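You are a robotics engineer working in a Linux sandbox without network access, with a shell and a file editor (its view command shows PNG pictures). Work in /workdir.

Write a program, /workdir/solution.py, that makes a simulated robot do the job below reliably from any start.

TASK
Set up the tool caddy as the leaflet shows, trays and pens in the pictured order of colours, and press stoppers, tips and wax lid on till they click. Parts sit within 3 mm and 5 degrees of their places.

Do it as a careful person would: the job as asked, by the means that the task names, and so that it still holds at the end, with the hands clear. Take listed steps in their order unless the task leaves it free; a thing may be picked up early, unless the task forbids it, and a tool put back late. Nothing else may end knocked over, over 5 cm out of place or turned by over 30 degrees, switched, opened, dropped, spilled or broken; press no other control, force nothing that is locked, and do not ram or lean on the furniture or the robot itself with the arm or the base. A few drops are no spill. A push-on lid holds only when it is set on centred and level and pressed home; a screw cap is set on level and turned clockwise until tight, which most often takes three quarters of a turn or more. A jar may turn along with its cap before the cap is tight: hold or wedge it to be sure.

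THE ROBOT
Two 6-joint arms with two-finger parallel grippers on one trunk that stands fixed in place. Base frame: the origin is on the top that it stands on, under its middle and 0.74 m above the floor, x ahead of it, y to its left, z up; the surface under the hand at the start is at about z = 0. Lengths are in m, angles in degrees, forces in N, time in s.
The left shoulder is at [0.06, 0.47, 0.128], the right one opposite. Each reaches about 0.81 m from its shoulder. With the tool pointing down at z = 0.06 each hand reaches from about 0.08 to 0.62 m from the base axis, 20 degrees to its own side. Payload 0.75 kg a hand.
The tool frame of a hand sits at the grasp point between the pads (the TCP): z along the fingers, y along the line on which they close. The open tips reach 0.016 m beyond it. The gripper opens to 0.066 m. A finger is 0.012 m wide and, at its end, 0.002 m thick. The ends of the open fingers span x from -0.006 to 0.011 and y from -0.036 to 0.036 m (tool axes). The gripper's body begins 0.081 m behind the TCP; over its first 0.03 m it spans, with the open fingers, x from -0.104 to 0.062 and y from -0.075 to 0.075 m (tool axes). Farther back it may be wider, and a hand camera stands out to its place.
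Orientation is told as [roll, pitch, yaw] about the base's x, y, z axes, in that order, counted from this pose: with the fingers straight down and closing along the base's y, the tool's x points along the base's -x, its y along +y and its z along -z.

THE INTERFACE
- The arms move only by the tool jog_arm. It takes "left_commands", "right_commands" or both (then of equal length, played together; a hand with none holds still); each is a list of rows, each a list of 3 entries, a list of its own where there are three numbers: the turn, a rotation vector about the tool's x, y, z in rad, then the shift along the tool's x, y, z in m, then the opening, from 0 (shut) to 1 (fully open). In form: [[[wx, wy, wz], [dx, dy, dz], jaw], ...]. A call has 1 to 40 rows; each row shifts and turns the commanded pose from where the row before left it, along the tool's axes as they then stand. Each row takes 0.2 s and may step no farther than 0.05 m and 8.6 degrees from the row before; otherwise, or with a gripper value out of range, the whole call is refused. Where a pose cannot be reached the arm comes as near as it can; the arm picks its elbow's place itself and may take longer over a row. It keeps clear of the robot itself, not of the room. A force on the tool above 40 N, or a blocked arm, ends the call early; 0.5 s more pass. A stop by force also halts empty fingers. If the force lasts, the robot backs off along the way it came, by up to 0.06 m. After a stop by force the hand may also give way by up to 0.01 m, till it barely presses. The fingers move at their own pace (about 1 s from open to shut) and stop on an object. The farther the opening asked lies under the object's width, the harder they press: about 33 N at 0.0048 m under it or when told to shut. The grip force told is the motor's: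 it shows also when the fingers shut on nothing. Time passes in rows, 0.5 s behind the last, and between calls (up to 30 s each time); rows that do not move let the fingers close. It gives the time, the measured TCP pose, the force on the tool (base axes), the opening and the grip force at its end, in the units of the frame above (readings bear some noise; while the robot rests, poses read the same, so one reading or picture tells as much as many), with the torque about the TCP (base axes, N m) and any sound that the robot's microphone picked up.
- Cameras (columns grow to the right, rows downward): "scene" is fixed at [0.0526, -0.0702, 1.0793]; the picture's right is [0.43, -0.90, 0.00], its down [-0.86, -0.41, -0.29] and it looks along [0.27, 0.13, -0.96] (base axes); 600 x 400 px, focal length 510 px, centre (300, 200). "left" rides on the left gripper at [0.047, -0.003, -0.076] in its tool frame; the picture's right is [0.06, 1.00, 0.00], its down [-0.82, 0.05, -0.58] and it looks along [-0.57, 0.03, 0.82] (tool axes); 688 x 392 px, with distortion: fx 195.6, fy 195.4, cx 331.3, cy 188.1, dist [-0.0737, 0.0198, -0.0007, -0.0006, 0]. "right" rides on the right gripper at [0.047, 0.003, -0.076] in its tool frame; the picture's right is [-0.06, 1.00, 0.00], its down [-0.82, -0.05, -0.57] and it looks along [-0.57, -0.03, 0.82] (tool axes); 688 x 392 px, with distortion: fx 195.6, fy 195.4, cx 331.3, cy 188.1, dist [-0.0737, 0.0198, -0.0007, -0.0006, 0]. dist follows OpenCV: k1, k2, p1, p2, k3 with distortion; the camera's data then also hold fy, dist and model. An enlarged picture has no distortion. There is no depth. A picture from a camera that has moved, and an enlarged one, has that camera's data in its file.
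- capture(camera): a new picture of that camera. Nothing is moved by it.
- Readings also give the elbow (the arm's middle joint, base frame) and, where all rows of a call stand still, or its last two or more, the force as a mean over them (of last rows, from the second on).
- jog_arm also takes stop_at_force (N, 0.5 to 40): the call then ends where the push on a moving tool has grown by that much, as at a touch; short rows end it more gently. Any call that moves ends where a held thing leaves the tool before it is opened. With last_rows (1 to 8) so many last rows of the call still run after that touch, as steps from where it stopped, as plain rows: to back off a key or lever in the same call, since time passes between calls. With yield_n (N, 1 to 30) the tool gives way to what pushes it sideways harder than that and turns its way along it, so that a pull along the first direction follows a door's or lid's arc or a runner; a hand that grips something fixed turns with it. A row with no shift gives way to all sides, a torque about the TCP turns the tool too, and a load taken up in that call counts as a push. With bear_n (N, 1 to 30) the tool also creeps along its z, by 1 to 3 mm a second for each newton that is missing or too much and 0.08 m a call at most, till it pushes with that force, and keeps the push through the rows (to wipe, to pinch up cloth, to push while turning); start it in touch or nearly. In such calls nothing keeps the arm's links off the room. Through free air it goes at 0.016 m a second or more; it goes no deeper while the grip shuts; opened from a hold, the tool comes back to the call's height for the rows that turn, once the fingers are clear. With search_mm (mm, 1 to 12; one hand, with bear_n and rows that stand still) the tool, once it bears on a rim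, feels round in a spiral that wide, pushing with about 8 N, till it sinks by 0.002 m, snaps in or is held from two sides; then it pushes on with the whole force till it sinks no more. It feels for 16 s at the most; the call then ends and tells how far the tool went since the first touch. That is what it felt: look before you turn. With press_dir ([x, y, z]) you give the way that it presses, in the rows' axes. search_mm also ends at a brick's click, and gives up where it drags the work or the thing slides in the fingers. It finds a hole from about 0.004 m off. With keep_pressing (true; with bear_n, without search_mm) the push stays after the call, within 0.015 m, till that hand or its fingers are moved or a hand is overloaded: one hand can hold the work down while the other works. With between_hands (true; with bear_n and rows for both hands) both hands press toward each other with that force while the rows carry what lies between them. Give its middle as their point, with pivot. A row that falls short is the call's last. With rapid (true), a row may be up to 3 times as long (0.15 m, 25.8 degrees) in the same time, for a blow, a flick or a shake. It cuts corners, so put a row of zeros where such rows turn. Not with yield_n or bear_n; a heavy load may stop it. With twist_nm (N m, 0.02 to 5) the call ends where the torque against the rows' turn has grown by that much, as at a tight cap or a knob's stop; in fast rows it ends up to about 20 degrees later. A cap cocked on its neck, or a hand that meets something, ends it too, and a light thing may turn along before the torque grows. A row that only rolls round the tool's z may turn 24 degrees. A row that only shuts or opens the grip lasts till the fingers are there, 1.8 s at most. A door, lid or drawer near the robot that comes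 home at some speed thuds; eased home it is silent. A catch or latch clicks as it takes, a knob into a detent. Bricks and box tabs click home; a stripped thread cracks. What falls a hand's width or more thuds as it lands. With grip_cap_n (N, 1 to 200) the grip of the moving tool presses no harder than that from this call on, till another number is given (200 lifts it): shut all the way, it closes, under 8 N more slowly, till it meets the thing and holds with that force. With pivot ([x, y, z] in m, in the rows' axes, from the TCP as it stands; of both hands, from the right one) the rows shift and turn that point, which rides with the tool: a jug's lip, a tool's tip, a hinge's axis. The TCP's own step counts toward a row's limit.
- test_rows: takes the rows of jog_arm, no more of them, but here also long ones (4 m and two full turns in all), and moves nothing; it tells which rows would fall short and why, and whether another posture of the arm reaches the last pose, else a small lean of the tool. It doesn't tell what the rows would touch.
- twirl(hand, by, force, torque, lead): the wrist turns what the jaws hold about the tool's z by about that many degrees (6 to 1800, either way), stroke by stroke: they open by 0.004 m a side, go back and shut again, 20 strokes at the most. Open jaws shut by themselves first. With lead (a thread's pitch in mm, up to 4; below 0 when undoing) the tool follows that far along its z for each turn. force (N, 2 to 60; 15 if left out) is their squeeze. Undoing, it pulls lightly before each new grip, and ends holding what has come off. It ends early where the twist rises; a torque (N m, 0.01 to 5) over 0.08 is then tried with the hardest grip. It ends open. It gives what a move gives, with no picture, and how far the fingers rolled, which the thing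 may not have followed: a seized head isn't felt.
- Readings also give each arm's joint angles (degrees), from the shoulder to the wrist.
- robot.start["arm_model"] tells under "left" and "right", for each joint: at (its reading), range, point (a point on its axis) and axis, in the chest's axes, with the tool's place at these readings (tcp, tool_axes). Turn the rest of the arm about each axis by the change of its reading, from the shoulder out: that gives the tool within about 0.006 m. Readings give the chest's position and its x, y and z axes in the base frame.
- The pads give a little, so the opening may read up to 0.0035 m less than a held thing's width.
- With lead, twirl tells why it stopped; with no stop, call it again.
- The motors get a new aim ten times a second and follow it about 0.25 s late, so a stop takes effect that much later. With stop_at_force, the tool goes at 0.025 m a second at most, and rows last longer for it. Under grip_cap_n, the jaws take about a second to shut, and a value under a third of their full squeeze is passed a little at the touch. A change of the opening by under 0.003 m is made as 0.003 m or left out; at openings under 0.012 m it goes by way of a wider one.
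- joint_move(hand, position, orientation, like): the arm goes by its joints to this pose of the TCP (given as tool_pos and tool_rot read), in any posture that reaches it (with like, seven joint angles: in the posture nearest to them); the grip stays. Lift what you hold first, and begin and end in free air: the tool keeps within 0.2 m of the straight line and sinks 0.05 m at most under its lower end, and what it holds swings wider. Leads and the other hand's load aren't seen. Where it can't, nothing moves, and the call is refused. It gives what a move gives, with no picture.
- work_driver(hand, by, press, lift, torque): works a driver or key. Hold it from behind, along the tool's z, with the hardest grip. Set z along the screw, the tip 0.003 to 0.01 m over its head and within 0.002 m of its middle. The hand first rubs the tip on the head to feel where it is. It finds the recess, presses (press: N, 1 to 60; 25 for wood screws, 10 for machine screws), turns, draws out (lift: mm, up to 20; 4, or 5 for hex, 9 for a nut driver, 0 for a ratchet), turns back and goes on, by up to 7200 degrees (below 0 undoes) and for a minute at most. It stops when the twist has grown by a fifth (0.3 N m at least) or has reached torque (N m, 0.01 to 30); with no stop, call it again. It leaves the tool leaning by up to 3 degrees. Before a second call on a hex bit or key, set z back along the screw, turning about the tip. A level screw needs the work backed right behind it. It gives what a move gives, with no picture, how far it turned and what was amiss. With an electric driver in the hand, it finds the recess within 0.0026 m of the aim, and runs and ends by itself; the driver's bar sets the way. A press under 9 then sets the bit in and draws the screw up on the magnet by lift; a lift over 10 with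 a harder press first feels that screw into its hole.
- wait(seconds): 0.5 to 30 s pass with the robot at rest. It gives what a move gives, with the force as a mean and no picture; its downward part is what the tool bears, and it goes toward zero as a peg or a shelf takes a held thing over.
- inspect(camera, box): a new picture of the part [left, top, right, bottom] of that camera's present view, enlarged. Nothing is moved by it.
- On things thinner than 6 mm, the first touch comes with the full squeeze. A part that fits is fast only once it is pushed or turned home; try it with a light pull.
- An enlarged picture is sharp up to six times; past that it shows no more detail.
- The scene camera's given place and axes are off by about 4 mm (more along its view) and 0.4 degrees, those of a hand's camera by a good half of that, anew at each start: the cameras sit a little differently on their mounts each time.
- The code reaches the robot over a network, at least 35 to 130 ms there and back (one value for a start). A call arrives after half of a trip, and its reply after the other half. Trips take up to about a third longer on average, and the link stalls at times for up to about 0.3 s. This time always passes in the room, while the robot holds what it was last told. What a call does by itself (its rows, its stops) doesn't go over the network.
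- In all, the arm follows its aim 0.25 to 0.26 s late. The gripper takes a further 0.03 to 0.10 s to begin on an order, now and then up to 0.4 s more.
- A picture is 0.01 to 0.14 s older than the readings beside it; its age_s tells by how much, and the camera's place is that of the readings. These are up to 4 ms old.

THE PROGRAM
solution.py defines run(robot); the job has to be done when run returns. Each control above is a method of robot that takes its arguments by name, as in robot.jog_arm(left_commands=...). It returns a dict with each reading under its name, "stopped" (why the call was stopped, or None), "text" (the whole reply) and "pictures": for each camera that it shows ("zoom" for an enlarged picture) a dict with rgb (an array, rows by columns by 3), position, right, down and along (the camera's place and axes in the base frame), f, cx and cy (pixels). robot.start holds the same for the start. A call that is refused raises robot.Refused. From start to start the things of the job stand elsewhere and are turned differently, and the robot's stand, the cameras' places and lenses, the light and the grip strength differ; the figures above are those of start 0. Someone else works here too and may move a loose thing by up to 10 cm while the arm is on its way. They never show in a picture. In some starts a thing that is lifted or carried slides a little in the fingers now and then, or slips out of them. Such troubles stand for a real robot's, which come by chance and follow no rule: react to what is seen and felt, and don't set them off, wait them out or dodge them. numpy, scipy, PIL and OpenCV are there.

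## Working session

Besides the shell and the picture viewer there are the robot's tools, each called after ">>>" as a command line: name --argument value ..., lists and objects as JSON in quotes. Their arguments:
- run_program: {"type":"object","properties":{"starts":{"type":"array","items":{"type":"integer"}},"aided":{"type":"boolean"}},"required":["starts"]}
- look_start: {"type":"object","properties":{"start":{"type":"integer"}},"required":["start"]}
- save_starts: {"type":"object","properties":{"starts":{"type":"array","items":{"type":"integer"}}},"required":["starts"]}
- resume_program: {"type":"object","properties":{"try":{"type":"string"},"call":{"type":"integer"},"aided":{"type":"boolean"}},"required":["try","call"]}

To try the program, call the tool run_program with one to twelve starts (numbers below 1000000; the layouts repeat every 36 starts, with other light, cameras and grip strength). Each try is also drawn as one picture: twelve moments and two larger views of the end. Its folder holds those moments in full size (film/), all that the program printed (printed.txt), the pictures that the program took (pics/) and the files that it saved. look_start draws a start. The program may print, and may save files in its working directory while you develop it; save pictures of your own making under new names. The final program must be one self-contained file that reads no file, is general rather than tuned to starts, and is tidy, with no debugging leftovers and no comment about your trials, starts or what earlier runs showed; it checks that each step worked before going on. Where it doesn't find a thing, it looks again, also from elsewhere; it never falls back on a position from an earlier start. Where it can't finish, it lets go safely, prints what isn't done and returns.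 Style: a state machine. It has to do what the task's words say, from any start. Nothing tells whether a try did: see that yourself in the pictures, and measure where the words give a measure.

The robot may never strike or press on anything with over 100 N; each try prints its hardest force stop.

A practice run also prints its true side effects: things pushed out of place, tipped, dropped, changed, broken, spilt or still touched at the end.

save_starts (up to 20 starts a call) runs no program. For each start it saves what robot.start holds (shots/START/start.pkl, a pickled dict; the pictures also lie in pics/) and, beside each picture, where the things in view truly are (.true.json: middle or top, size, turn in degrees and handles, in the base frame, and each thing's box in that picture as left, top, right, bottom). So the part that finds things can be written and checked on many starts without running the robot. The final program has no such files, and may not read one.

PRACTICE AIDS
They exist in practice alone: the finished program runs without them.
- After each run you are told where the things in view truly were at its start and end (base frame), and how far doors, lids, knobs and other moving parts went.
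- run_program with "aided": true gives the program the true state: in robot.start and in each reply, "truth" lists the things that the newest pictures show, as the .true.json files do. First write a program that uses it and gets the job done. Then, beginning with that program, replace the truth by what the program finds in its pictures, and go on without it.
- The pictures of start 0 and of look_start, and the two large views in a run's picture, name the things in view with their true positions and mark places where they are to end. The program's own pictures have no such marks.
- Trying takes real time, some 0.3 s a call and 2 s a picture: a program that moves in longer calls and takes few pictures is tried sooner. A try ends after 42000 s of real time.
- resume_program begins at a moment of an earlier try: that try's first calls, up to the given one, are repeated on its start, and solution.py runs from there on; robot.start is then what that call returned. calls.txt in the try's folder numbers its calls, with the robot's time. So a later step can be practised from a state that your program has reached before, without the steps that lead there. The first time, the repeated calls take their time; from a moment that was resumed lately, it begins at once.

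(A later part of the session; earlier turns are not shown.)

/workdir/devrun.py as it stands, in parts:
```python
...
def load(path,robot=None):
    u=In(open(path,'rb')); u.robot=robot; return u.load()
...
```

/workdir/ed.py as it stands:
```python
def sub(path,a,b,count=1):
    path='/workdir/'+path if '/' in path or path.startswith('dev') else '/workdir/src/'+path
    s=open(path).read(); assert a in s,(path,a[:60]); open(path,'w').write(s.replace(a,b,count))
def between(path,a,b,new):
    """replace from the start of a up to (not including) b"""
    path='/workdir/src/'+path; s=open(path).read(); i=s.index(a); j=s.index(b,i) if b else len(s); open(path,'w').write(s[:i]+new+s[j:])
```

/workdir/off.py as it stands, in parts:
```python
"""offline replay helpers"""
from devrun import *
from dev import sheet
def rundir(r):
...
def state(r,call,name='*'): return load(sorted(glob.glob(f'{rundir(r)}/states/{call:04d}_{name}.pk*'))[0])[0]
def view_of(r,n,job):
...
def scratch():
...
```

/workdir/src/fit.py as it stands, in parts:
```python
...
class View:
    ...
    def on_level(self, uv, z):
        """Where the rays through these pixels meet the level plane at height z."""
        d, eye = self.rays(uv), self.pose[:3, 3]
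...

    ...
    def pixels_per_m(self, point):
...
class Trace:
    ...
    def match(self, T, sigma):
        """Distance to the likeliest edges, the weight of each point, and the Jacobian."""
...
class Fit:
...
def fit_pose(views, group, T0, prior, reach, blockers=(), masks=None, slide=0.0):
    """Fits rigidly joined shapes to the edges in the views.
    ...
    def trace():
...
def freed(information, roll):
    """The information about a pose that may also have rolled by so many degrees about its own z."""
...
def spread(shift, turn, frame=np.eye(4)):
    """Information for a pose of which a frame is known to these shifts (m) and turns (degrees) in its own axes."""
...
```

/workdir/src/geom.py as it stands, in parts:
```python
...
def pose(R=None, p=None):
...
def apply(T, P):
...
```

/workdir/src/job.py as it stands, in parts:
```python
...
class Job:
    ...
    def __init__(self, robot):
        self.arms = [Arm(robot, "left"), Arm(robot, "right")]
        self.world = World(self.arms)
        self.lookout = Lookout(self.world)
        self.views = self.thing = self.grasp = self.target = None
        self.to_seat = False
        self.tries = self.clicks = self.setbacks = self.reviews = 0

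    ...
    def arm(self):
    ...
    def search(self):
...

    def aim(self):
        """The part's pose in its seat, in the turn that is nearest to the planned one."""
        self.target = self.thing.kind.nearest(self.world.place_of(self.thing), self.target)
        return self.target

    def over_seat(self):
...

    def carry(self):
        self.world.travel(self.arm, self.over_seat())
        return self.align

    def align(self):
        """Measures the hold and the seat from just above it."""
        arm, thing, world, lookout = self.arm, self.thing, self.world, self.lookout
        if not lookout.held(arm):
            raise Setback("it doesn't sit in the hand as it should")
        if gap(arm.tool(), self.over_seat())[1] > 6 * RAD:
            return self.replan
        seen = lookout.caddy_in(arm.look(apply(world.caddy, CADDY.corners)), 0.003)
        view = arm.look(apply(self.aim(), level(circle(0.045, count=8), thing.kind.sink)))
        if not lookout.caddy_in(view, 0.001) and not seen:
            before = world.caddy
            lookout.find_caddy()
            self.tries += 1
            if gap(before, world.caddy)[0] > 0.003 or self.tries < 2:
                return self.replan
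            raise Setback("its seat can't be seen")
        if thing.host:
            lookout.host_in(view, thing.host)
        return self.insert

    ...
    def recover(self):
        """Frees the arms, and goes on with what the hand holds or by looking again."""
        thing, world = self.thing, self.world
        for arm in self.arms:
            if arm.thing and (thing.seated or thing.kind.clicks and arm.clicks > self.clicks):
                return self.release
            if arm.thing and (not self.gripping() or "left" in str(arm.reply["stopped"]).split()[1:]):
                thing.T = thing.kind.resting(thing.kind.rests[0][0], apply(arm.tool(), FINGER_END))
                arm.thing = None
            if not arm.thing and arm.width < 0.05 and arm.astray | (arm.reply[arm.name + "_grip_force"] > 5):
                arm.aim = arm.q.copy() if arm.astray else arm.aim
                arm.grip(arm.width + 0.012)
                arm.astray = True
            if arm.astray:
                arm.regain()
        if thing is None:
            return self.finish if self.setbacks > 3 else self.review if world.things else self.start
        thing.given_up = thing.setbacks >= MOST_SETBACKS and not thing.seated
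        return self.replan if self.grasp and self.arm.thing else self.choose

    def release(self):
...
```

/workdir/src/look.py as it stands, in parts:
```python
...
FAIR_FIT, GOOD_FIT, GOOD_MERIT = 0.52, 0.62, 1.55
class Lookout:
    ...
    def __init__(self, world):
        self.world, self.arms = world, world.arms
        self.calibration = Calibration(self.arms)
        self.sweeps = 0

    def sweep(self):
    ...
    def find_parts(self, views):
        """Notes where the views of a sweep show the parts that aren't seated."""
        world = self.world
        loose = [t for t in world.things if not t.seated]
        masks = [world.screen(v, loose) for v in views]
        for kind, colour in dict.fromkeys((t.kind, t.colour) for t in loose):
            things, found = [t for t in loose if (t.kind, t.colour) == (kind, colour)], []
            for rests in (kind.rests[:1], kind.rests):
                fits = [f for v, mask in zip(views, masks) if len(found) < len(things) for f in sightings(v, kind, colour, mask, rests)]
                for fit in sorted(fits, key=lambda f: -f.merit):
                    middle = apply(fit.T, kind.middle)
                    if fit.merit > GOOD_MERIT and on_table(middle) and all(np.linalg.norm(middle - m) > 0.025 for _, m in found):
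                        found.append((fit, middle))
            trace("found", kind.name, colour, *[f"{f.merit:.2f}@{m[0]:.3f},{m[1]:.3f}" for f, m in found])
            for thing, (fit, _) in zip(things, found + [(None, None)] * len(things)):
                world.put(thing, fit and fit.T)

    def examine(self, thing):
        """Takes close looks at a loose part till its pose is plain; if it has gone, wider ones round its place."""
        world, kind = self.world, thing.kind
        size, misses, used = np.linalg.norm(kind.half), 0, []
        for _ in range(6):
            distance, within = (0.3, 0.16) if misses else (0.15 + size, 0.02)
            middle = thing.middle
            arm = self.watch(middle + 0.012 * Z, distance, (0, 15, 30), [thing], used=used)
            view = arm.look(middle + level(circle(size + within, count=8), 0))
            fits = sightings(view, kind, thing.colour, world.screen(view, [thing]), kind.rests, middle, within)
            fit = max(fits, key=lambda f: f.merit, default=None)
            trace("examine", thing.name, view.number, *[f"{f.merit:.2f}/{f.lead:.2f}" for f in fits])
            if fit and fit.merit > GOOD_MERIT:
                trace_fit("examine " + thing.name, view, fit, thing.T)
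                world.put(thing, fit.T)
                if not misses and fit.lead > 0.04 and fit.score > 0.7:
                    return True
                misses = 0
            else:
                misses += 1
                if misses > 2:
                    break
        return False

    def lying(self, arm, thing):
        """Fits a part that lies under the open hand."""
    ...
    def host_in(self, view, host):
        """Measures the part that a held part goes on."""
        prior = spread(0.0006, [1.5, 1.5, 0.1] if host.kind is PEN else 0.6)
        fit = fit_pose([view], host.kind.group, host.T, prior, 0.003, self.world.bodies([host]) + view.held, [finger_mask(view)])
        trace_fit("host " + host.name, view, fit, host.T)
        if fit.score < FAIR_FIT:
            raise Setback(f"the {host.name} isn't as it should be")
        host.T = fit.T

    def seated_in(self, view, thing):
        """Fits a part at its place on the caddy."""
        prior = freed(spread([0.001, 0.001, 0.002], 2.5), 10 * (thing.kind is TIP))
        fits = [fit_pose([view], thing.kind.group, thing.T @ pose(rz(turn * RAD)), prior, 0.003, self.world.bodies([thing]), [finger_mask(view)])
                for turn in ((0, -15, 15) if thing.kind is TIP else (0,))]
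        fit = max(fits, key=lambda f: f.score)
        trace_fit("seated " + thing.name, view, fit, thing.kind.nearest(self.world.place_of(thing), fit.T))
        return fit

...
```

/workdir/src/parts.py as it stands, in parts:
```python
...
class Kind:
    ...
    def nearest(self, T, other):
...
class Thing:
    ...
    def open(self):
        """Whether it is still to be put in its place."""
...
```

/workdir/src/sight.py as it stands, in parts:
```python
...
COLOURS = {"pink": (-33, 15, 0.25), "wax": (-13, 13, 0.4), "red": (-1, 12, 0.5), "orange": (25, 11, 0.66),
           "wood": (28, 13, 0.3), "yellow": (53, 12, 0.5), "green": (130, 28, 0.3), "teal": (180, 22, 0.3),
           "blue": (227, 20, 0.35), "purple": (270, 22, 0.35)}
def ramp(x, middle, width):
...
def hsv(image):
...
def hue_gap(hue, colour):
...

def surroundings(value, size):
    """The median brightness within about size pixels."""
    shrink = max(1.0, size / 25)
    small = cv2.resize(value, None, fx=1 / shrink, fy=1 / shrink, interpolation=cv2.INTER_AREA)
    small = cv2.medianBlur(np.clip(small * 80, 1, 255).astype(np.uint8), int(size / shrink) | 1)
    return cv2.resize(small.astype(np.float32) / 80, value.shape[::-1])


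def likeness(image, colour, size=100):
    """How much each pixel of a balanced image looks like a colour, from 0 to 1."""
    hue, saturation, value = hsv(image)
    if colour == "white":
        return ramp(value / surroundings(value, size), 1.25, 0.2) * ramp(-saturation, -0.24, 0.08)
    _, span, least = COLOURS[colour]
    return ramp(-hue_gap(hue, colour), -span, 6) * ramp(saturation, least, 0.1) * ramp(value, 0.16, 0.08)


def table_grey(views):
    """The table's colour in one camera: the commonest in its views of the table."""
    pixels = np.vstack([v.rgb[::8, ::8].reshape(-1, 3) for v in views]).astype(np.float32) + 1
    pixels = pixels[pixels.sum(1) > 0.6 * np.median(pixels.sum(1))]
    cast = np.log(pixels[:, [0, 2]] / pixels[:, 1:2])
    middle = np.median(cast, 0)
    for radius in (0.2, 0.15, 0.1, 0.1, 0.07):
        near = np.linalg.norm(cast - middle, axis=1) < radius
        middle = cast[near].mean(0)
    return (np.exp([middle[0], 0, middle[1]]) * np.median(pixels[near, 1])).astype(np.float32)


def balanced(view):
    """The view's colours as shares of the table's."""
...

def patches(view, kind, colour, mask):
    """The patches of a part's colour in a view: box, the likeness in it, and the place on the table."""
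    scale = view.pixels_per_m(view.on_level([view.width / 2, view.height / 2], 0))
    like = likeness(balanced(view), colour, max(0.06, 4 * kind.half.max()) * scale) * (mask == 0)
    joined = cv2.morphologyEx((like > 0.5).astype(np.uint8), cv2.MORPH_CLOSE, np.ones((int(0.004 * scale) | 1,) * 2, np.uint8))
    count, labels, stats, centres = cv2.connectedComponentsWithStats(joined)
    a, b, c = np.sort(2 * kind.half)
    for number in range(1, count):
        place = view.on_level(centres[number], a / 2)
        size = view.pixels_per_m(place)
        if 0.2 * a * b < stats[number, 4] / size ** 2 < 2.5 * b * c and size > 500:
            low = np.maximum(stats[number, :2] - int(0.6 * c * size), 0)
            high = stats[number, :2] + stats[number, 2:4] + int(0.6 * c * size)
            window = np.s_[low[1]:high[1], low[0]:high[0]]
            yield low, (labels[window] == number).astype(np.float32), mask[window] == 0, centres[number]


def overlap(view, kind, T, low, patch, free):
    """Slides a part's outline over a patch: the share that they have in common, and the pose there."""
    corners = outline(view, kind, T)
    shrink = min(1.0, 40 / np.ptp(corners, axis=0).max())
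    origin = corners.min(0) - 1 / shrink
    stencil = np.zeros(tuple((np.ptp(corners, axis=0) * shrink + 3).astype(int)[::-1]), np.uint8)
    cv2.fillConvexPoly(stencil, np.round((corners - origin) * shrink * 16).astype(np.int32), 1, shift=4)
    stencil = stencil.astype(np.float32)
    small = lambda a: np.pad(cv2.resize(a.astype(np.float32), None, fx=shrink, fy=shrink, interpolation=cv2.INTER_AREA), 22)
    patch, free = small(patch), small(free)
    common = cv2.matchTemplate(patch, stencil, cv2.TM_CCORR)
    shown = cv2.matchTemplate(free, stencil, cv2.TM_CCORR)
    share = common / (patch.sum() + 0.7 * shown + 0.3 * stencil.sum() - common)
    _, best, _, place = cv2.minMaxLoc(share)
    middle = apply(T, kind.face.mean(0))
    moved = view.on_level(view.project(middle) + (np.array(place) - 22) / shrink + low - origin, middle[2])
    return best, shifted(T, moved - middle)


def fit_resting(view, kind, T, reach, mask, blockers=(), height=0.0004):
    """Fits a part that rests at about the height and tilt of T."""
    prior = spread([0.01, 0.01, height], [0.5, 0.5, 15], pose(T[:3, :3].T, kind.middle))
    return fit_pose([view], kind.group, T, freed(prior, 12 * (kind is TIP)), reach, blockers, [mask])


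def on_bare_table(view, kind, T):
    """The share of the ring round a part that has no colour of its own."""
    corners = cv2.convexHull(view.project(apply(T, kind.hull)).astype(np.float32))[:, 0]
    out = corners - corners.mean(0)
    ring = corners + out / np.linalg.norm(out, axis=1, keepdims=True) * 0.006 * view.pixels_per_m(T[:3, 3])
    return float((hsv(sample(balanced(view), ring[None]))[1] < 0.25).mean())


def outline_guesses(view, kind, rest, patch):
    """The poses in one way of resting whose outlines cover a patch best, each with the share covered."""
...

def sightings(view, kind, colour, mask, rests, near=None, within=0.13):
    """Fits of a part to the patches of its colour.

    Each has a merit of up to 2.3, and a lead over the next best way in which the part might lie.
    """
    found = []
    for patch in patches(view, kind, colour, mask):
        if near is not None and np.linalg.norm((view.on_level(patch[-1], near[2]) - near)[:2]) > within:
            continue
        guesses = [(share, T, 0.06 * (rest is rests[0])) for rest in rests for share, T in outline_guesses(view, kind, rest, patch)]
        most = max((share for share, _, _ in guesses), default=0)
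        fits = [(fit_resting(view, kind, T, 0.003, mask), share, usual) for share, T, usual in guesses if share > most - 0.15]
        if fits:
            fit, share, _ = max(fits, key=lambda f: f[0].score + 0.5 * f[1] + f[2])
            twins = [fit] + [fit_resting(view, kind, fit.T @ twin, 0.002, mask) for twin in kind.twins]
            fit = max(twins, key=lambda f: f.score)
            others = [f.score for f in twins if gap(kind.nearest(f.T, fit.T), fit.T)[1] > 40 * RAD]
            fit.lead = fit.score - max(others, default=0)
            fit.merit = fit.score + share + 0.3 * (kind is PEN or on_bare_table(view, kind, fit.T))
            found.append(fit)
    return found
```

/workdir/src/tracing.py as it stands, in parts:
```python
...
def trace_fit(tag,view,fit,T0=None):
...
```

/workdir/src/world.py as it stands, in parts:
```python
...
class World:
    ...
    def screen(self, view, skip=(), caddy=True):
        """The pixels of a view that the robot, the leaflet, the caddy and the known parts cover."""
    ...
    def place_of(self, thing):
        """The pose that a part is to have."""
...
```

View /workdir/v/a.png

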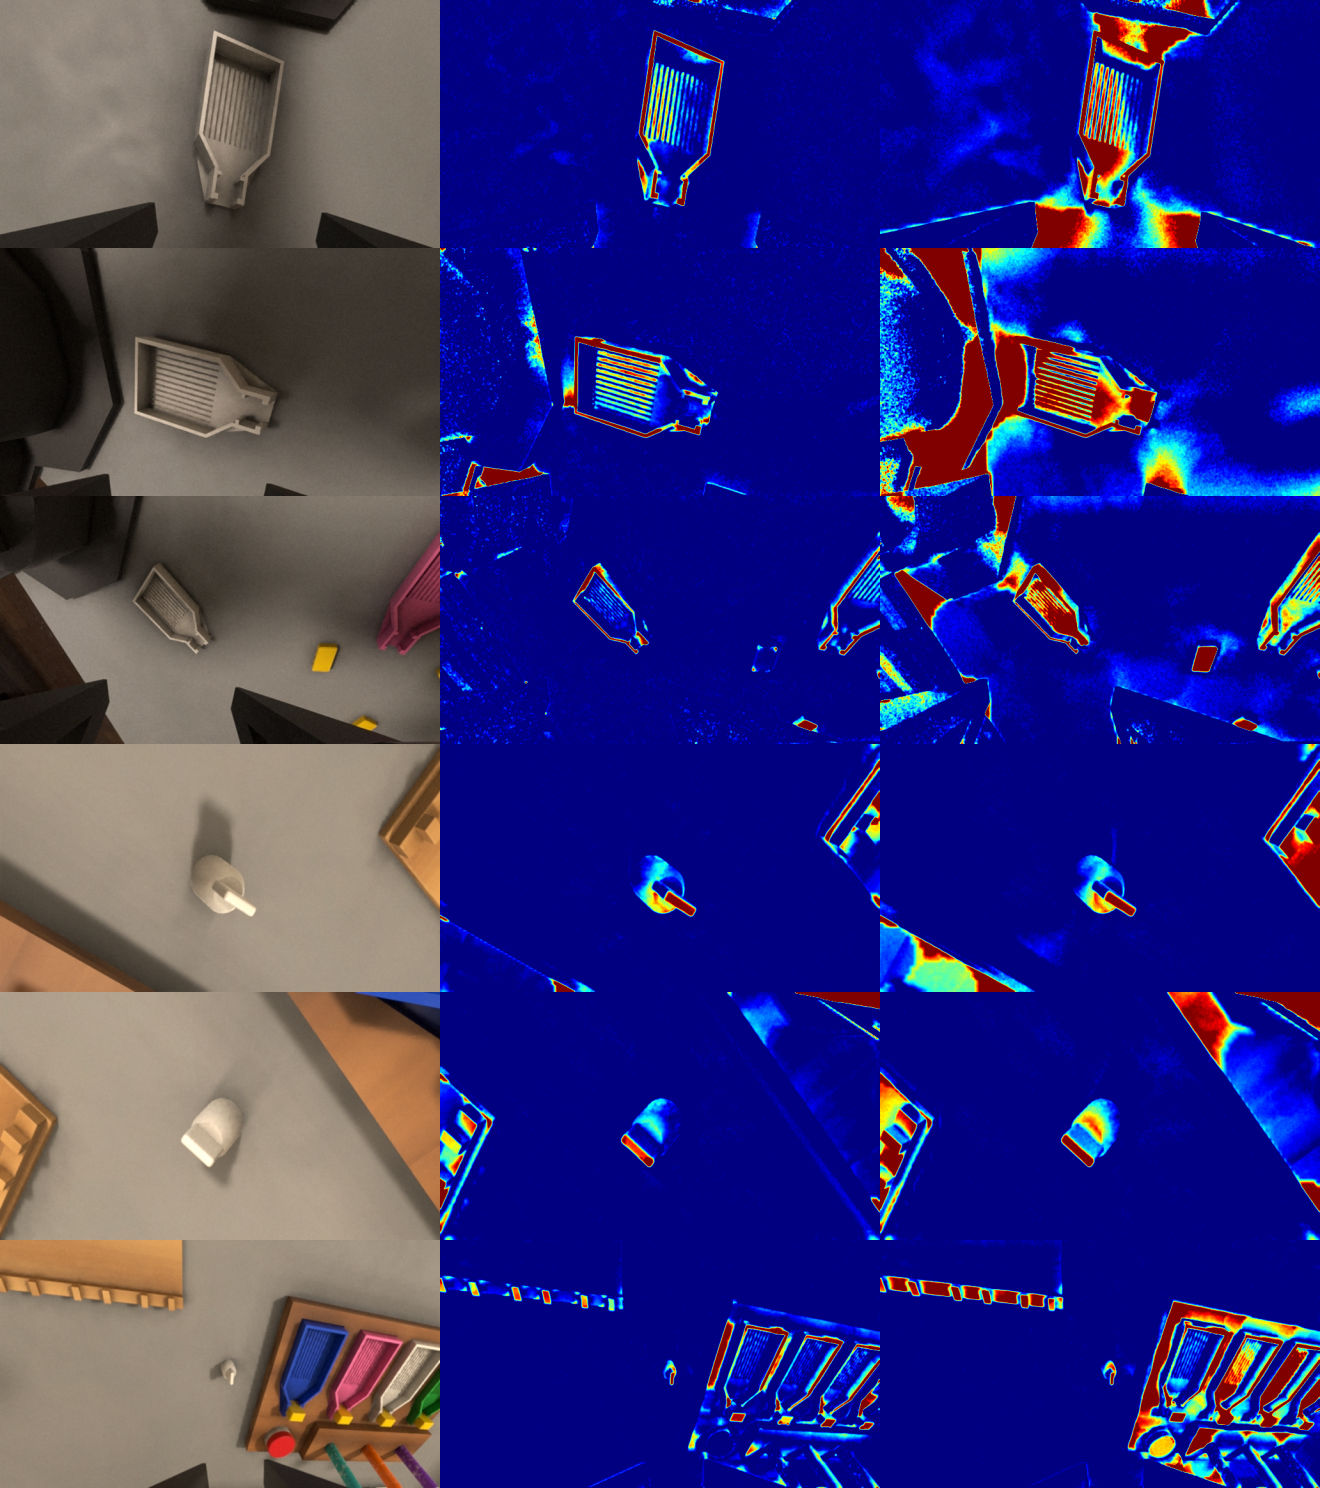

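```bash
cd /workdir && cat > e1.py <<'E'
from ed import *
between('sight.py','def surroundings','def table_grey','''def surroundings(value, size):
    """The brightness with everything bright that is narrower than size pixels taken out."""
    shrink = max(1.0, size / 15)
    small = cv2.resize(value, None, fx=1 / shrink, fy=1 / shrink, interpolation=cv2.INTER_AREA)
    disc = cv2.getStructuringElement(cv2.MORPH_ELLIPSE, (int(size / shrink) | 1,) * 2)
    return cv2.resize(cv2.morphologyEx(small, cv2.MORPH_OPEN, disc), value.shape[::-1]) + 0.02


def likeness(image, colour, size=100):
    """How much each pixel of a balanced image looks like a colour, from 0 to 1."""
    hue, saturation, value = hsv(image)
    if colour == "white":
        return ramp(value / surroundings(value, size), 1.14, 0.1) * ramp(-saturation, -0.24, 0.08) * ramp(value, 0.4, 0.1)
    _, span, least = COLOURS[colour]
    return ramp(-hue_gap(hue, colour), -span, 6) * ramp(saturation, least, 0.1) * ramp(value, 0.16, 0.08)


''')
between('sight.py','def patches','def overlap','''def patches(view, kind, colour, mask):
    """The patches of a part's colour in a view: a window's corner, the patch and the free pixels in it, and its centre."""
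    scale = view.pixels_per_m(view.on_level([view.width / 2, view.height / 2], 0))
    a, b, c = np.sort(2 * kind.half)
    for width in (0.01, 1.3 * b) if colour == "white" and kind is TRAY else (1.6 * b,):
        like = likeness(balanced(view), colour, width * scale) * (mask == 0)
        joined = cv2.morphologyEx((like > 0.5).astype(np.uint8), cv2.MORPH_CLOSE, np.ones((int(0.004 * scale) | 1,) * 2, np.uint8))
        for contour in cv2.findContours(joined, cv2.RETR_EXTERNAL, cv2.CHAIN_APPROX_SIMPLE)[0]:
            hull = cv2.convexHull(contour)[:, 0]
            centre = (hull.min(0) + hull.max(0)) / 2
            size = view.pixels_per_m(view.on_level(centre, a / 2))
            if 0.2 * a * b < cv2.contourArea(hull) / size ** 2 < 2.5 * b * c and size > 500:
                low, high = np.maximum(hull.min(0) - int(0.6 * c * size), 0), hull.max(0) + int(0.6 * c * size)
                free = mask[low[1]:high[1], low[0]:high[0]] == 0
                yield low, cv2.fillConvexPoly(np.zeros(free.shape, np.uint8), hull - low, 1) * free, free, centre


''')
E
python3 e1.py; cat > t15.py <<'E'
from off import *
import re
def examine_views(r):
    out=[];call=None
    for l in open(rundir(r)+'/trace.txt'):
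        m=re.match(r'\[(\d+) .*\] locate',l)
        if m: call=int(m[1])
        m=re.match(r'\s+\. examine (\D+) (\d+)(.*)',l)
        if m: out.append((call,m[1],int(m[2]),m[3]))
    return out
if __name__=='__main__':
  for r in sys.argv[2:]:
    for call,name,n,old in examine_views(r):
        if not re.search(sys.argv[1],name): continue
        job=state(r,call,'locate'); th=job.thing
        if th.T is None: continue
        v=view_of(r,n,job); mask=job.world.screen(v,[th]); s=''
        for rest in th.kind.rests:
            f=max(sightings(v,th.kind,th.colour,mask,[rest],th.middle,0.05),key=lambda f:f.merit,default=None)
            s+=f' | {f.merit:.2f} {f.score:.2f} {f.lead:.2f}' if f else ' |      -        '
        print(r,n,f'{name[:14]:14}',s,'  old',old)
E
python3 t15.py 'white tray|blue|tip' 27:1 27:2
```

```text
27:1 49 white tray      | 1.92 0.74 0.74 | 1.83 0.64 0.64 | 1.65 0.59 0.59 | 1.61 0.67 0.67 | 1.61 0.67 0.67   old 
27:1 50 white tray      | 2.20 0.96 0.96 | 2.15 0.91 0.91 | 1.80 0.86 0.86 | 1.61 0.81 0.81 | 1.62 0.82 0.82   old  1.81/0.96
27:1 51 white tray      | 1.97 0.77 0.77 | 1.83 0.63 0.63 | 1.65 0.61 0.61 | 1.54 0.57 0.57 | 1.51 0.57 0.57   old 
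27:1 52 white tray      | 1.87 0.74 0.74 | 1.92 0.79 0.79 | 1.46 0.67 0.67 | 1.96 0.78 0.78 | 1.95 0.78 0.78   old 
27:1 53 white tray      | 2.16 0.95 0.95 | 2.11 0.90 0.90 | 1.78 0.72 0.72 | 1.72 0.75 0.75 | 1.74 0.75 0.75   old  1.59/0.78
27:1 54 white tray      | 1.94 0.70 0.70 | 1.95 0.71 0.71 | 1.70 0.64 0.64 | 1.58 0.61 0.61 | 1.59 0.62 0.62   old 
27:1 77 white tray      | 2.01 0.78 0.78 | 2.07 0.85 0.85 | 1.50 0.61 0.61 | 1.68 0.66 0.66 | 1.70 0.60 0.60   old 
27:1 78 white tray      | 2.18 0.93 0.93 | 2.15 0.89 0.89 | 1.66 0.77 0.77 | 1.62 0.78 0.78 | 1.63 0.79 0.79   old  1.75/0.93 1.53/0.52
27:1 79 white tray      | 2.20 0.96 0.96 | 2.15 0.90 0.90 | 1.53 0.60 0.60 | 1.57 0.64 0.64 | 1.58 0.63 0.63   old 
27:1 80 white tray      | 2.09 0.87 0.87 | 1.94 0.72 0.72 | 1.65 0.77 0.77 | 1.79 0.83 0.83 | 1.79 0.84 0.84   old  1.63/0.86
27:1 81 white tray      | 2.17 0.95 0.95 | 2.06 0.84 0.84 | 1.70 0.60 0.60 | 1.50 0.63 0.63 | 1.53 0.62 0.62   old  1.78/0.94
27:1 95 blue tray       | 2.20 0.97 0.97 | 2.14 0.90 0.90 | 1.41 0.65 0.65 | 1.46 0.61 0.61 | 1.43 0.62 0.62   old  2.19/0.97
27:1 109 stopper of the  | 2.15 0.90 0.12 | 1.53 0.41 0.01 | 1.60 0.57 0.09 |      -           old  2.14/0.12
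27:1 123 stopper of the  | 2.14 0.92 0.11 | 1.53 0.49 0.06 | 1.22 0.46 0.01 |      -           old  2.12/0.11
27:1 127 stopper of the  | 2.14 0.91 0.12 | 1.70 0.69 0.28 | 1.38 0.52 0.11 |      -           old  2.13/0.12
27:1 180 tip of the pur  | 1.91 0.93 0.10 | 1.29 0.45 0.01   old  2.03/0.09
27:1 187 tip of the ora  | 2.14 0.90 0.14 | 1.34 0.50 0.10   old  1.62/0.06
27:1 188 tip of the ora  | 1.92 0.75 0.11 | 1.43 0.55 0.00   old  1.86/0.20
27:1 196 tip of the tea  | 2.05 0.92 0.04 | 1.27 0.44 0.03   old 
27:1 197 tip of the tea  | 2.05 0.85 0.00 | 1.56 0.62 0.04   old  1.78/0.04 1.52/0.01
27:1 198 tip of the tea  | 2.14 0.91 0.13 | 1.29 0.43 0.02   old  1.90/0.13
27:2 49 white tray      | 2.17 0.94 0.94 | 2.13 0.90 0.90 | 1.52 0.50 0.50 | 1.53 0.52 0.52 | 1.57 0.55 0.55   old 
27:2 50 white tray      | 2.17 0.93 0.93 | 2.13 0.89 0.89 |      -         | 1.57 0.77 0.77 | 1.58 0.78 0.78   old  1.80/0.77
27:2 51 white tray      | 2.17 0.95 0.95 | 2.13 0.90 0.90 | 1.68 0.60 0.60 | 1.46 0.66 0.66 | 1.39 0.59 0.59   old 
27:2 52 white tray      | 2.14 0.92 0.92 | 2.07 0.84 0.84 | 1.43 0.59 0.59 | 1.91 0.74 0.74 | 1.96 0.79 0.79   old  1.73/0.92
27:2 53 white tray      | 2.10 0.95 0.95 | 1.67 0.53 0.53 | 1.42 0.47 0.47 | 1.61 0.53 0.53 | 1.62 0.52 0.52   old  1.32/0.49
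27:2 54 white tray      | 2.11 0.88 0.88 | 1.94 0.71 0.71 | 1.82 0.68 0.68 | 1.71 0.73 0.73 | 1.67 0.69 0.69   old  1.84/0.88
27:2 77 white tray      | 2.16 0.93 0.93 | 2.11 0.88 0.88 | 1.64 0.55 0.55 | 1.49 0.53 0.53 | 1.47 0.55 0.55   old  1.66/0.74
27:2 99 blue tray       | 2.18 0.96 0.96 | 2.10 0.88 0.88 | 1.47 0.66 0.66 | 1.38 0.54 0.54 | 1.38 0.56 0.56   old  2.07/0.88
27:2 103 blue tray       | 1.53 0.43 0.43 | 1.48 0.36 0.36 | 2.08 0.85 0.85 | 1.23 0.43 0.43 | 1.23 0.43 0.43   old  1.85/0.63
27:2 104 blue tray       |      -         |      -         | 2.00 0.77 0.77 | 1.33 0.49 0.49 | 1.41 0.50 0.50   old  1.98/0.76
27:2 108 blue tray       | 2.16 0.94 0.94 | 2.05 0.82 0.82 | 1.68 0.53 0.53 | 1.38 0.58 0.58 | 1.37 0.59 0.59   old  2.03/0.81
27:2 112 blue tray       | 2.13 0.91 0.91 | 2.08 0.85 0.85 | 1.49 0.63 0.63 | 1.35 0.55 0.55 | 1.36 0.53 0.53   old  2.04/0.86
27:2 116 blue tray       | 1.52 0.41 0.41 | 1.56 0.45 0.45 | 2.11 0.89 0.89 | 1.18 0.40 0.40 | 1.13 0.33 0.33   old  2.10/0.88
27:2 120 blue tray       | 2.17 0.93 0.93 | 2.04 0.83 0.83 | 1.70 0.52 0.52 | 1.29 0.56 0.56 | 1.31 0.59 0.59   old  2.16/0.93
27:2 134 stopper of the  | 2.18 0.95 0.21 | 1.72 0.52 0.06 | 1.22 0.35 0.06 |      -           old  2.18/0.21
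27:2 148 stopper of the  | 2.18 0.96 0.19 | 1.51 0.36 0.02 | 1.46 0.46 0.07 |      -           old  2.17/0.20
27:2 152 stopper of the  | 2.06 0.87 0.12 | 1.36 0.33 0.01 | 1.31 0.45 0.14 |      -           old  2.05/0.12
27:2 173 tip of the tea  | 1.22 0.42 0.02 |      -           old  1.84/0.17
27:2 198 tip of the pur  | 1.97 0.84 0.13 | 1.39 0.48 0.05   old  1.74/0.13
27:2 205 tip of the ora  | 2.11 0.92 0.20 | 1.34 0.49 0.12   old  2.02/0.20
27:2 212 tip of the tea  | 2.00 0.80 0.07 | 1.38 0.47 0.06   old  1.80/0.12
27:2 216 tip of the tea  | 1.55 0.58 0.10 | 1.96 0.84 0.20   old 
27:2 217 tip of the tea  | 1.44 0.65 0.01 | 1.89 0.84 0.08   old  1.32/0.04
27:2 218 tip of the tea  | 1.71 0.78 0.04 | 2.07 0.83 0.05   old  1.65/0.02
27:2 219 tip of the tea  | 1.44 0.48 0.02 | 1.94 0.81 0.25   old 
27:2 220 tip of the tea  | 1.61 0.61 0.03 | 2.01 0.87 0.12   old 
27:2 221 tip of the tea  |      -         |      -           old 
27:2 294 tip of the tea  | 1.32 0.44 0.00 | 2.01 0.82 0.19   old  1.44/0.01
27:2 295 tip of the tea  | 1.47 0.66 0.00 | 1.95 0.85 0.12   old 
27:2 296 tip of the tea  | 1.66 0.76 0.04 | 2.08 0.86 0.10   old  1.67/0.07
27:2 297 tip of the tea  | 1.29 0.48 0.02 | 1.70 0.75 0.17   old 
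27:2 298 tip of the tea  | 1.52 0.69 0.09 | 1.85 0.88 0.08   old 
27:2 299 tip of the tea  | 1.70 0.71 0.08 | 2.02 0.85 0.11   old 
```

```bash
cd /workdir && cat > e1.py <<'E'
from ed import *
sub('sight.py','''def likeness(image, colour, size=100):
    """How much each pixel of a balanced image looks like a colour, from 0 to 1."""
    hue, saturation, value = hsv(image)
    if colour == "white":
        return ramp(value / surroundings(value, size), 1.14, 0.1) * ramp(-saturation, -0.24, 0.08) * ramp(value, 0.4, 0.1)
    _, span, least = COLOURS[colour]
    return ramp(-hue_gap(hue, colour), -span, 6) * ramp(saturation, least, 0.1) * ramp(value, 0.16, 0.08)
''','''def likeness(image, colour):
    """How much each pixel of a balanced image looks like a colour, from 0 to 1."""
    hue, saturation, value = hsv(image)
    _, span, least = COLOURS[colour]
    return ramp(-hue_gap(hue, colour), -span, 6) * ramp(saturation, least, 0.1) * ramp(value, 0.16, 0.08)


def colour_masks(image, colour, widths):
    """Masks of the pixels of a colour; white is what is brighter than the surroundings of these widths."""
    if colour != "white":
        return [likeness(image, colour) > 0.5]
    _, saturation, value = hsv(image)
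    lifts = [value / surroundings(value, width) * (saturation < 0.24) * (value > 0.4) for width in widths]
    return [lift > least for lift in lifts for least in (1.14, 1.35)]
''')
between('sight.py','def patches','def overlap','''def patches(view, kind, colour, mask):
    """The patches of a part's colour in a view: a window's corner, the patch and the free pixels in it, and its centre."""
    scale = view.pixels_per_m(view.on_level([view.width / 2, view.height / 2], 0))
    (a, b, c), boxes = np.sort(2 * kind.half), []
    for pixels in colour_masks(balanced(view), colour, (0.01 * scale, 1.6 * b * scale)):
        joined = cv2.morphologyEx((pixels & (mask == 0)).astype(np.uint8), cv2.MORPH_CLOSE, np.ones((int(0.004 * scale) | 1,) * 2, np.uint8))
        for contour in cv2.findContours(joined, cv2.RETR_EXTERNAL, cv2.CHAIN_APPROX_SIMPLE)[0]:
            hull = cv2.convexHull(contour)[:, 0]
            box = np.array([hull.min(0), hull.max(0)])
            size = view.pixels_per_m(view.on_level(box.mean(0), a / 2))
            if (0.2 * a * b < cv2.contourArea(hull) / size ** 2 < 2.5 * b * c and size > 500
                    and all(np.abs(box - other).max() > 0.1 * b * size for other in boxes)):
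                boxes.append(box)
                low, high = np.maximum(box[0] - int(0.6 * c * size), 0), box[1] + int(0.6 * c * size)
                free = mask[low[1]:high[1], low[0]:high[0]] == 0
                yield low, cv2.fillConvexPoly(np.zeros(free.shape, np.uint8), hull - low, 1) * free, free, box.mean(0)


''')
between('sight.py','def fit_resting','def on_bare','''def fit_resting(view, kind, T, reach, mask, blockers=(), height=0.0004):
    """Fits a part that rests at about the height and tilt of T."""
    prior = freed(spread([0.01, 0.01, height], [0.5, 0.5, 15], pose(T[:3, :3].T, kind.middle)), 12 * (kind is TIP))
    fit = fit_pose([view], kind.group, T, prior, reach, blockers, [mask])
    if 0.55 < fit.score < 0.88:
        fit = max(fit, fit_pose([view], kind.group, fit.T, prior, 0.001, blockers, [mask], 0.004), key=lambda f: f.score)
    return fit


''')
between('sight.py','def sightings',None,'''def judged(view, kind, fit, share, mask):
    """The best of a fit and its twins, with a merit of up to 2.3 and its lead over the next best way to lie."""
    twins = [fit] + [fit_resting(view, kind, fit.T @ twin, 0.002, mask) for twin in kind.twins]
    fit = max(twins, key=lambda f: f.score)
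    others = [f.score for f in twins if gap(kind.nearest(f.T, fit.T), fit.T)[1] > 40 * RAD]
    fit.lead = fit.score - max(others, default=0)
    fit.merit = fit.score + share + 0.3 * (kind is PEN or on_bare_table(view, kind, fit.T))
    return fit


def sightings(view, kind, colour, mask, rests, near=None, within=0.13):
    """Fits of a part to the patches of its colour; the usual way of resting is favoured."""
    found = []
    for patch in patches(view, kind, colour, mask):
        if near is not None and np.linalg.norm((view.on_level(patch[-1], near[2]) - near)[:2]) > within:
            continue
        guesses = [(share, T, 0.1 * (rest is kind.rests[0])) for rest in rests for share, T in outline_guesses(view, kind, rest, patch)]
        most = max((share for share, _, _ in guesses), default=0)
        fits = [(fit_resting(view, kind, T, 0.003, mask), share, usual) for share, T, usual in guesses if share > most - 0.15 - usual]
        if fits:
            fit, share, usual = max(fits, key=lambda f: f[0].score + 0.5 * f[1] + f[2])
            found.append(judged(view, kind, fit, share + usual - 0.1, mask))
    return found
''')
sub('look.py','''            fits = sightings(view, kind, thing.colour, world.screen(view, [thing]), kind.rests, middle, within)
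            fit = max(fits, key=lambda f: f.merit, default=None)
            trace("examine", thing.name, view.number, *[f"{f.merit:.2f}/{f.lead:.2f}" for f in fits])
            if fit and fit.merit > GOOD_MERIT:
                trace_fit("examine " + thing.name, view, fit, thing.T)
                world.put(thing, fit.T)
                if not misses and fit.lead > 0.04 and fit.score > 0.7:
                    return True
''','''            mask = world.screen(view, [thing])
            fits = sightings(view, kind, thing.colour, mask, kind.rests, middle, within)
            stayed = judged(view, kind, fit_resting(view, kind, thing.T, 0.003, mask), 0.7, mask)
            fit = max(fits + [stayed] * (stayed.score > 0.75), key=lambda f: f.merit, default=None)
            trace("examine", thing.name, view.number, *[f"{f.merit:.2f}/{f.lead:.2f}" for f in fits + [stayed]])
            if fit and fit.merit > GOOD_MERIT:
                trace_fit("examine " + thing.name, view, fit, thing.T)
                same_way_up = abs(fit.T[2, 2] - thing.T[2, 2]) < 0.5
                world.put(thing, fit.T)
                if not misses and same_way_up and fit.lead > 0.04 and fit.score > (0.8, 0.72)[len(used) > 2]:
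                    return True
''')
sub('look.py','''        """Measures the part that a held part goes on."""''','''        """The pose of the part that a held part goes on."""''')
sub('look.py','''        host.T = fit.T
''','''        return fit.T
''')
sub('job.py','''    def aim(self):
        """The part's pose in its seat, in the turn that is nearest to the planned one."""
        self.target = self.thing.kind.nearest(self.world.place_of(self.thing), self.target)
        return self.target
''','''    def aim(self):
        """The part's pose in its seat, in the turn that is nearest to the planned one."""
        self.target = self.thing.kind.nearest(self.world.place_of(self.thing) @ self.seat_error, self.target)
        return self.target
''')
sub('job.py','''    def carry(self):
''','''    def carry(self):
        self.seat_error = np.eye(4)
''')
sub('job.py','''            lookout.host_in(view, thing.host)
''','''            self.seat_error = inv(world.place_of(thing)) @ lookout.host_in(view, thing.host) @ thing.seat
''')
sub('job.py','''        self.to_seat = False
''','''        self.to_seat, self.seat_error = False, np.eye(4)
''')
sub('job.py','''        return self.replan if self.grasp and self.arm.thing else self.choose
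''','''        return self.replan if self.grasp and self.arm.thing else self.check if thing.seated else self.choose
''')
sub('look.py','''        prior = freed(spread([0.001, 0.001, 0.002], 2.5), 10 * (thing.kind is TIP))
''','''        aside = 0.002 if thing.kind is TIP else 0.001
        prior = freed(spread([aside, aside, 0.002], 2.5), 10 * (thing.kind is TIP))
''')
E
python3 e1.py; time python3 t15.py 'white tray|tip' 27:1 27:2 | cut -c1-110 | awk 'NR<20 || /173|221|212/'
```

```text
27:1 49 white tray      | 2.11 0.92 0.92 | 1.74 0.65 0.65 | 1.59 0.64 0.64 | 1.51 0.67 0.67 | 1.52 0.69 0.69  
27:1 50 white tray      | 2.20 0.96 0.96 | 2.05 0.91 0.91 | 1.70 0.87 0.87 | 1.52 0.82 0.82 | 1.52 0.82 0.82  
27:1 51 white tray      | 2.12 0.93 0.93 | 1.94 0.83 0.83 | 1.56 0.61 0.61 | 1.46 0.59 0.59 | 1.50 0.60 0.60  
27:1 52 white tray      | 2.05 0.92 0.92 | 1.86 0.83 0.83 | 1.40 0.69 0.69 | 1.88 0.80 0.80 | 1.86 0.78 0.78  
27:1 53 white tray      | 2.09 0.95 0.95 | 1.94 0.89 0.89 | 1.70 0.74 0.74 | 1.60 0.74 0.74 | 1.60 0.74 0.74  
27:1 54 white tray      | 2.19 0.95 0.95 | 1.95 0.81 0.81 | 1.62 0.67 0.67 | 1.50 0.63 0.63 | 1.48 0.62 0.62  
27:1 77 white tray      | 2.16 0.94 0.94 | 1.97 0.85 0.85 | 1.40 0.61 0.61 | 1.58 0.66 0.66 | 1.61 0.61 0.61  
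27:1 78 white tray      | 2.17 0.93 0.93 | 2.04 0.89 0.89 | 1.56 0.77 0.77 | 1.52 0.78 0.78 | 1.53 0.79 0.79  
27:1 79 white tray      | 2.20 0.96 0.96 | 2.05 0.90 0.90 | 1.45 0.63 0.63 | 1.53 0.67 0.67 | 1.50 0.65 0.65  
27:1 80 white tray      | 2.09 0.87 0.87 | 1.95 0.83 0.83 | 1.63 0.78 0.78 | 1.69 0.84 0.84 | 1.69 0.84 0.84  
27:1 81 white tray      | 2.17 0.95 0.95 | 1.96 0.84 0.84 | 1.63 0.61 0.61 | 1.45 0.65 0.65 | 1.46 0.68 0.68  
27:1 109 stopper of the  | 2.15 0.90 0.12 | 1.43 0.41 0.01 | 1.50 0.57 0.09 |      -           old  2.14/0.12
27:1 180 tip of the pur  | 2.14 0.93 0.09 | 1.23 0.52 0.06   old  2.03/0.09
27:1 187 tip of the ora  | 2.14 0.90 0.12 | 1.34 0.55 0.05   old  1.62/0.06
27:1 188 tip of the ora  | 2.12 0.91 0.20 | 1.39 0.52 0.01   old  1.86/0.20
27:1 196 tip of the tea  | 2.05 0.92 0.03 | 1.20 0.48 0.06   old 
27:1 197 tip of the tea  | 2.06 0.86 0.02 | 1.60 0.73 0.16   old  1.78/0.04 1.52/0.01
27:1 198 tip of the tea  | 2.14 0.91 0.11 | 1.27 0.46 0.04   old  1.90/0.13
27:2 49 white tray      | 2.17 0.94 0.94 | 2.03 0.90 0.90 | 1.44 0.52 0.52 | 1.43 0.52 0.52 | 1.51 0.60 0.60  
27:2 173 tip of the tea  | 1.85 0.87 0.17 | 1.31 0.46 0.06   old  1.84/0.17
27:2 212 tip of the tea  | 2.01 0.81 0.08 | 1.28 0.47 0.06   old  1.80/0.12
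27:2 221 tip of the tea  |      -         |      -           old 
real	0m49.926s
user	0m48.520s
sys	0m1.285s
```

```bash
cd /workdir && cat > e1.py <<'E'
from ed import *
sub('look.py','''        masks = [world.screen(v, loose) for v in views]
        for kind, colour in dict.fromkeys((t.kind, t.colour) for t in loose):
            things, found = [t for t in loose if (t.kind, t.colour) == (kind, colour)], []
''','''        for thing in loose:
            thing.T = None
        for kind, colour in sorted(dict.fromkeys((t.kind, t.colour) for t in loose), key=lambda k: k[1] == "white"):
            things, found = [t for t in loose if (t.kind, t.colour) == (kind, colour)], []
            masks = [world.screen(v) for v in views]
''')
E
python3 e1.py; cat > t16.py <<'E'
from off import *
scratch()
for r in sys.argv[1:]:
    f=sorted(glob.glob(rundir(r)+'/states/*_read_leaflet.pkl'))[0]; job=load(f)[0]
    j2=load(sorted(glob.glob(rundir(r)+'/states/*_choose.pkl'))[0])[0]
    job.world.things=j2.world.things
    t=time.time(); job.lookout.find_parts(job.views); print(r,time.time()-t)
E
python3 t16.py 27:1 27:2; ls runs/014_start3 runs/014_start3/* | head -30
```

```text
    . found tray green 2.15@0.239,0.182
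    . found tray pink 2.18@0.389,0.288
    . found tray blue 2.09@0.152,-0.028 1.68@0.177,-0.008
    . found stopper yellow 2.18@0.364,0.139 2.17@0.426,0.204 2.15@0.318,0.240 2.04@0.456,0.362
    . found wax pot wax 2.18@0.135,-0.108
    . found lid red 2.16@0.169,0.046 1.81@0.291,0.638
    . found pen purple 2.17@0.226,-0.360
    . found pen orange 1.97@0.166,-0.282
    . found pen teal 2.17@0.196,-0.322
    . found tray white 2.14@0.169,0.317
    . found tip white 2.19@0.375,-0.431 2.18@0.354,-0.298 2.06@0.215,-0.111 1.79@0.165,0.495 1.77@0.133,0.397 1.75@0.346,-0.624 1.72@0.158,0.424 1.69@0.031,-0.054 1.63@0.150,-0.363 1.57@0.504,0.028 1.55@0.502,0.002
27:1 28.027965784072876
    . found tray green 2.07@0.378,0.428
    . found tray pink 2.17@0.620,0.253
    . found tray blue 2.09@0.167,0.044
    . found stopper yellow 2.19@0.470,0.225 2.12@0.293,0.371 2.11@0.290,0.274 2.08@0.399,0.156
    . found wax pot wax 2.08@0.190,-0.167
    . found lid red 2.09@0.443,-0.208 1.70@0.275,0.642
    . found pen purple 2.15@0.236,-0.365
    . found pen orange 2.15@0.234,-0.267
    . found pen teal 2.13@0.235,-0.316
    . found tray white 2.08@0.213,0.175
    . found tip white 2.13@0.416,-0.271 2.11@0.550,-0.378 2.06@0.466,-0.003 1.59@-0.017,-0.064
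27:2 21.34002709388733
runs/014_start3/calls.txt
runs/014_start3/film.png
runs/014_start3/log.pkl
runs/014_start3/printed.txt
runs/014_start3/solution.py

runs/014_start3:
calls.txt
film
film.png
log.pkl
pics
printed.txt
solution.py

runs/014_start3/film:
00_0s.png
01_10s.png
02_20s.png
03_27s.png
04_34s.png
05_39s.png
06_52s.png
07_57s.png
08_63s.png
09_70s.png
10_82s.png
11_86s.png

runs/014_start3/pics:
```

```bash
cd /workdir && cat > e1.py <<'E'
from ed import *
sub('look.py','''        self.sweeps = 0
''','''        self.sweeps, self.refuted = 0, []
''')
sub('look.py','''                for fit in sorted(fits, key=lambda f: -f.merit):
''','''                for fit in fits:
                    fit.merit -= 0.2 * sum(k is kind and np.linalg.norm(apply(fit.T, kind.middle) - m) < 0.02 for k, m in self.refuted)
                for fit in sorted(fits, key=lambda f: -f.merit):
''')
sub('look.py','''                if misses > 2:
                    break
        return False
''','''                if misses > 2:
                    break
        self.refuted.append((kind, thing.middle))
        return False
''')
E
python3 e1.py; echo '{"halt":"sum(t.setbacks for t in job.world.things)+job.setbacks>7"}' > conf.json
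```

```text
(no output)
```

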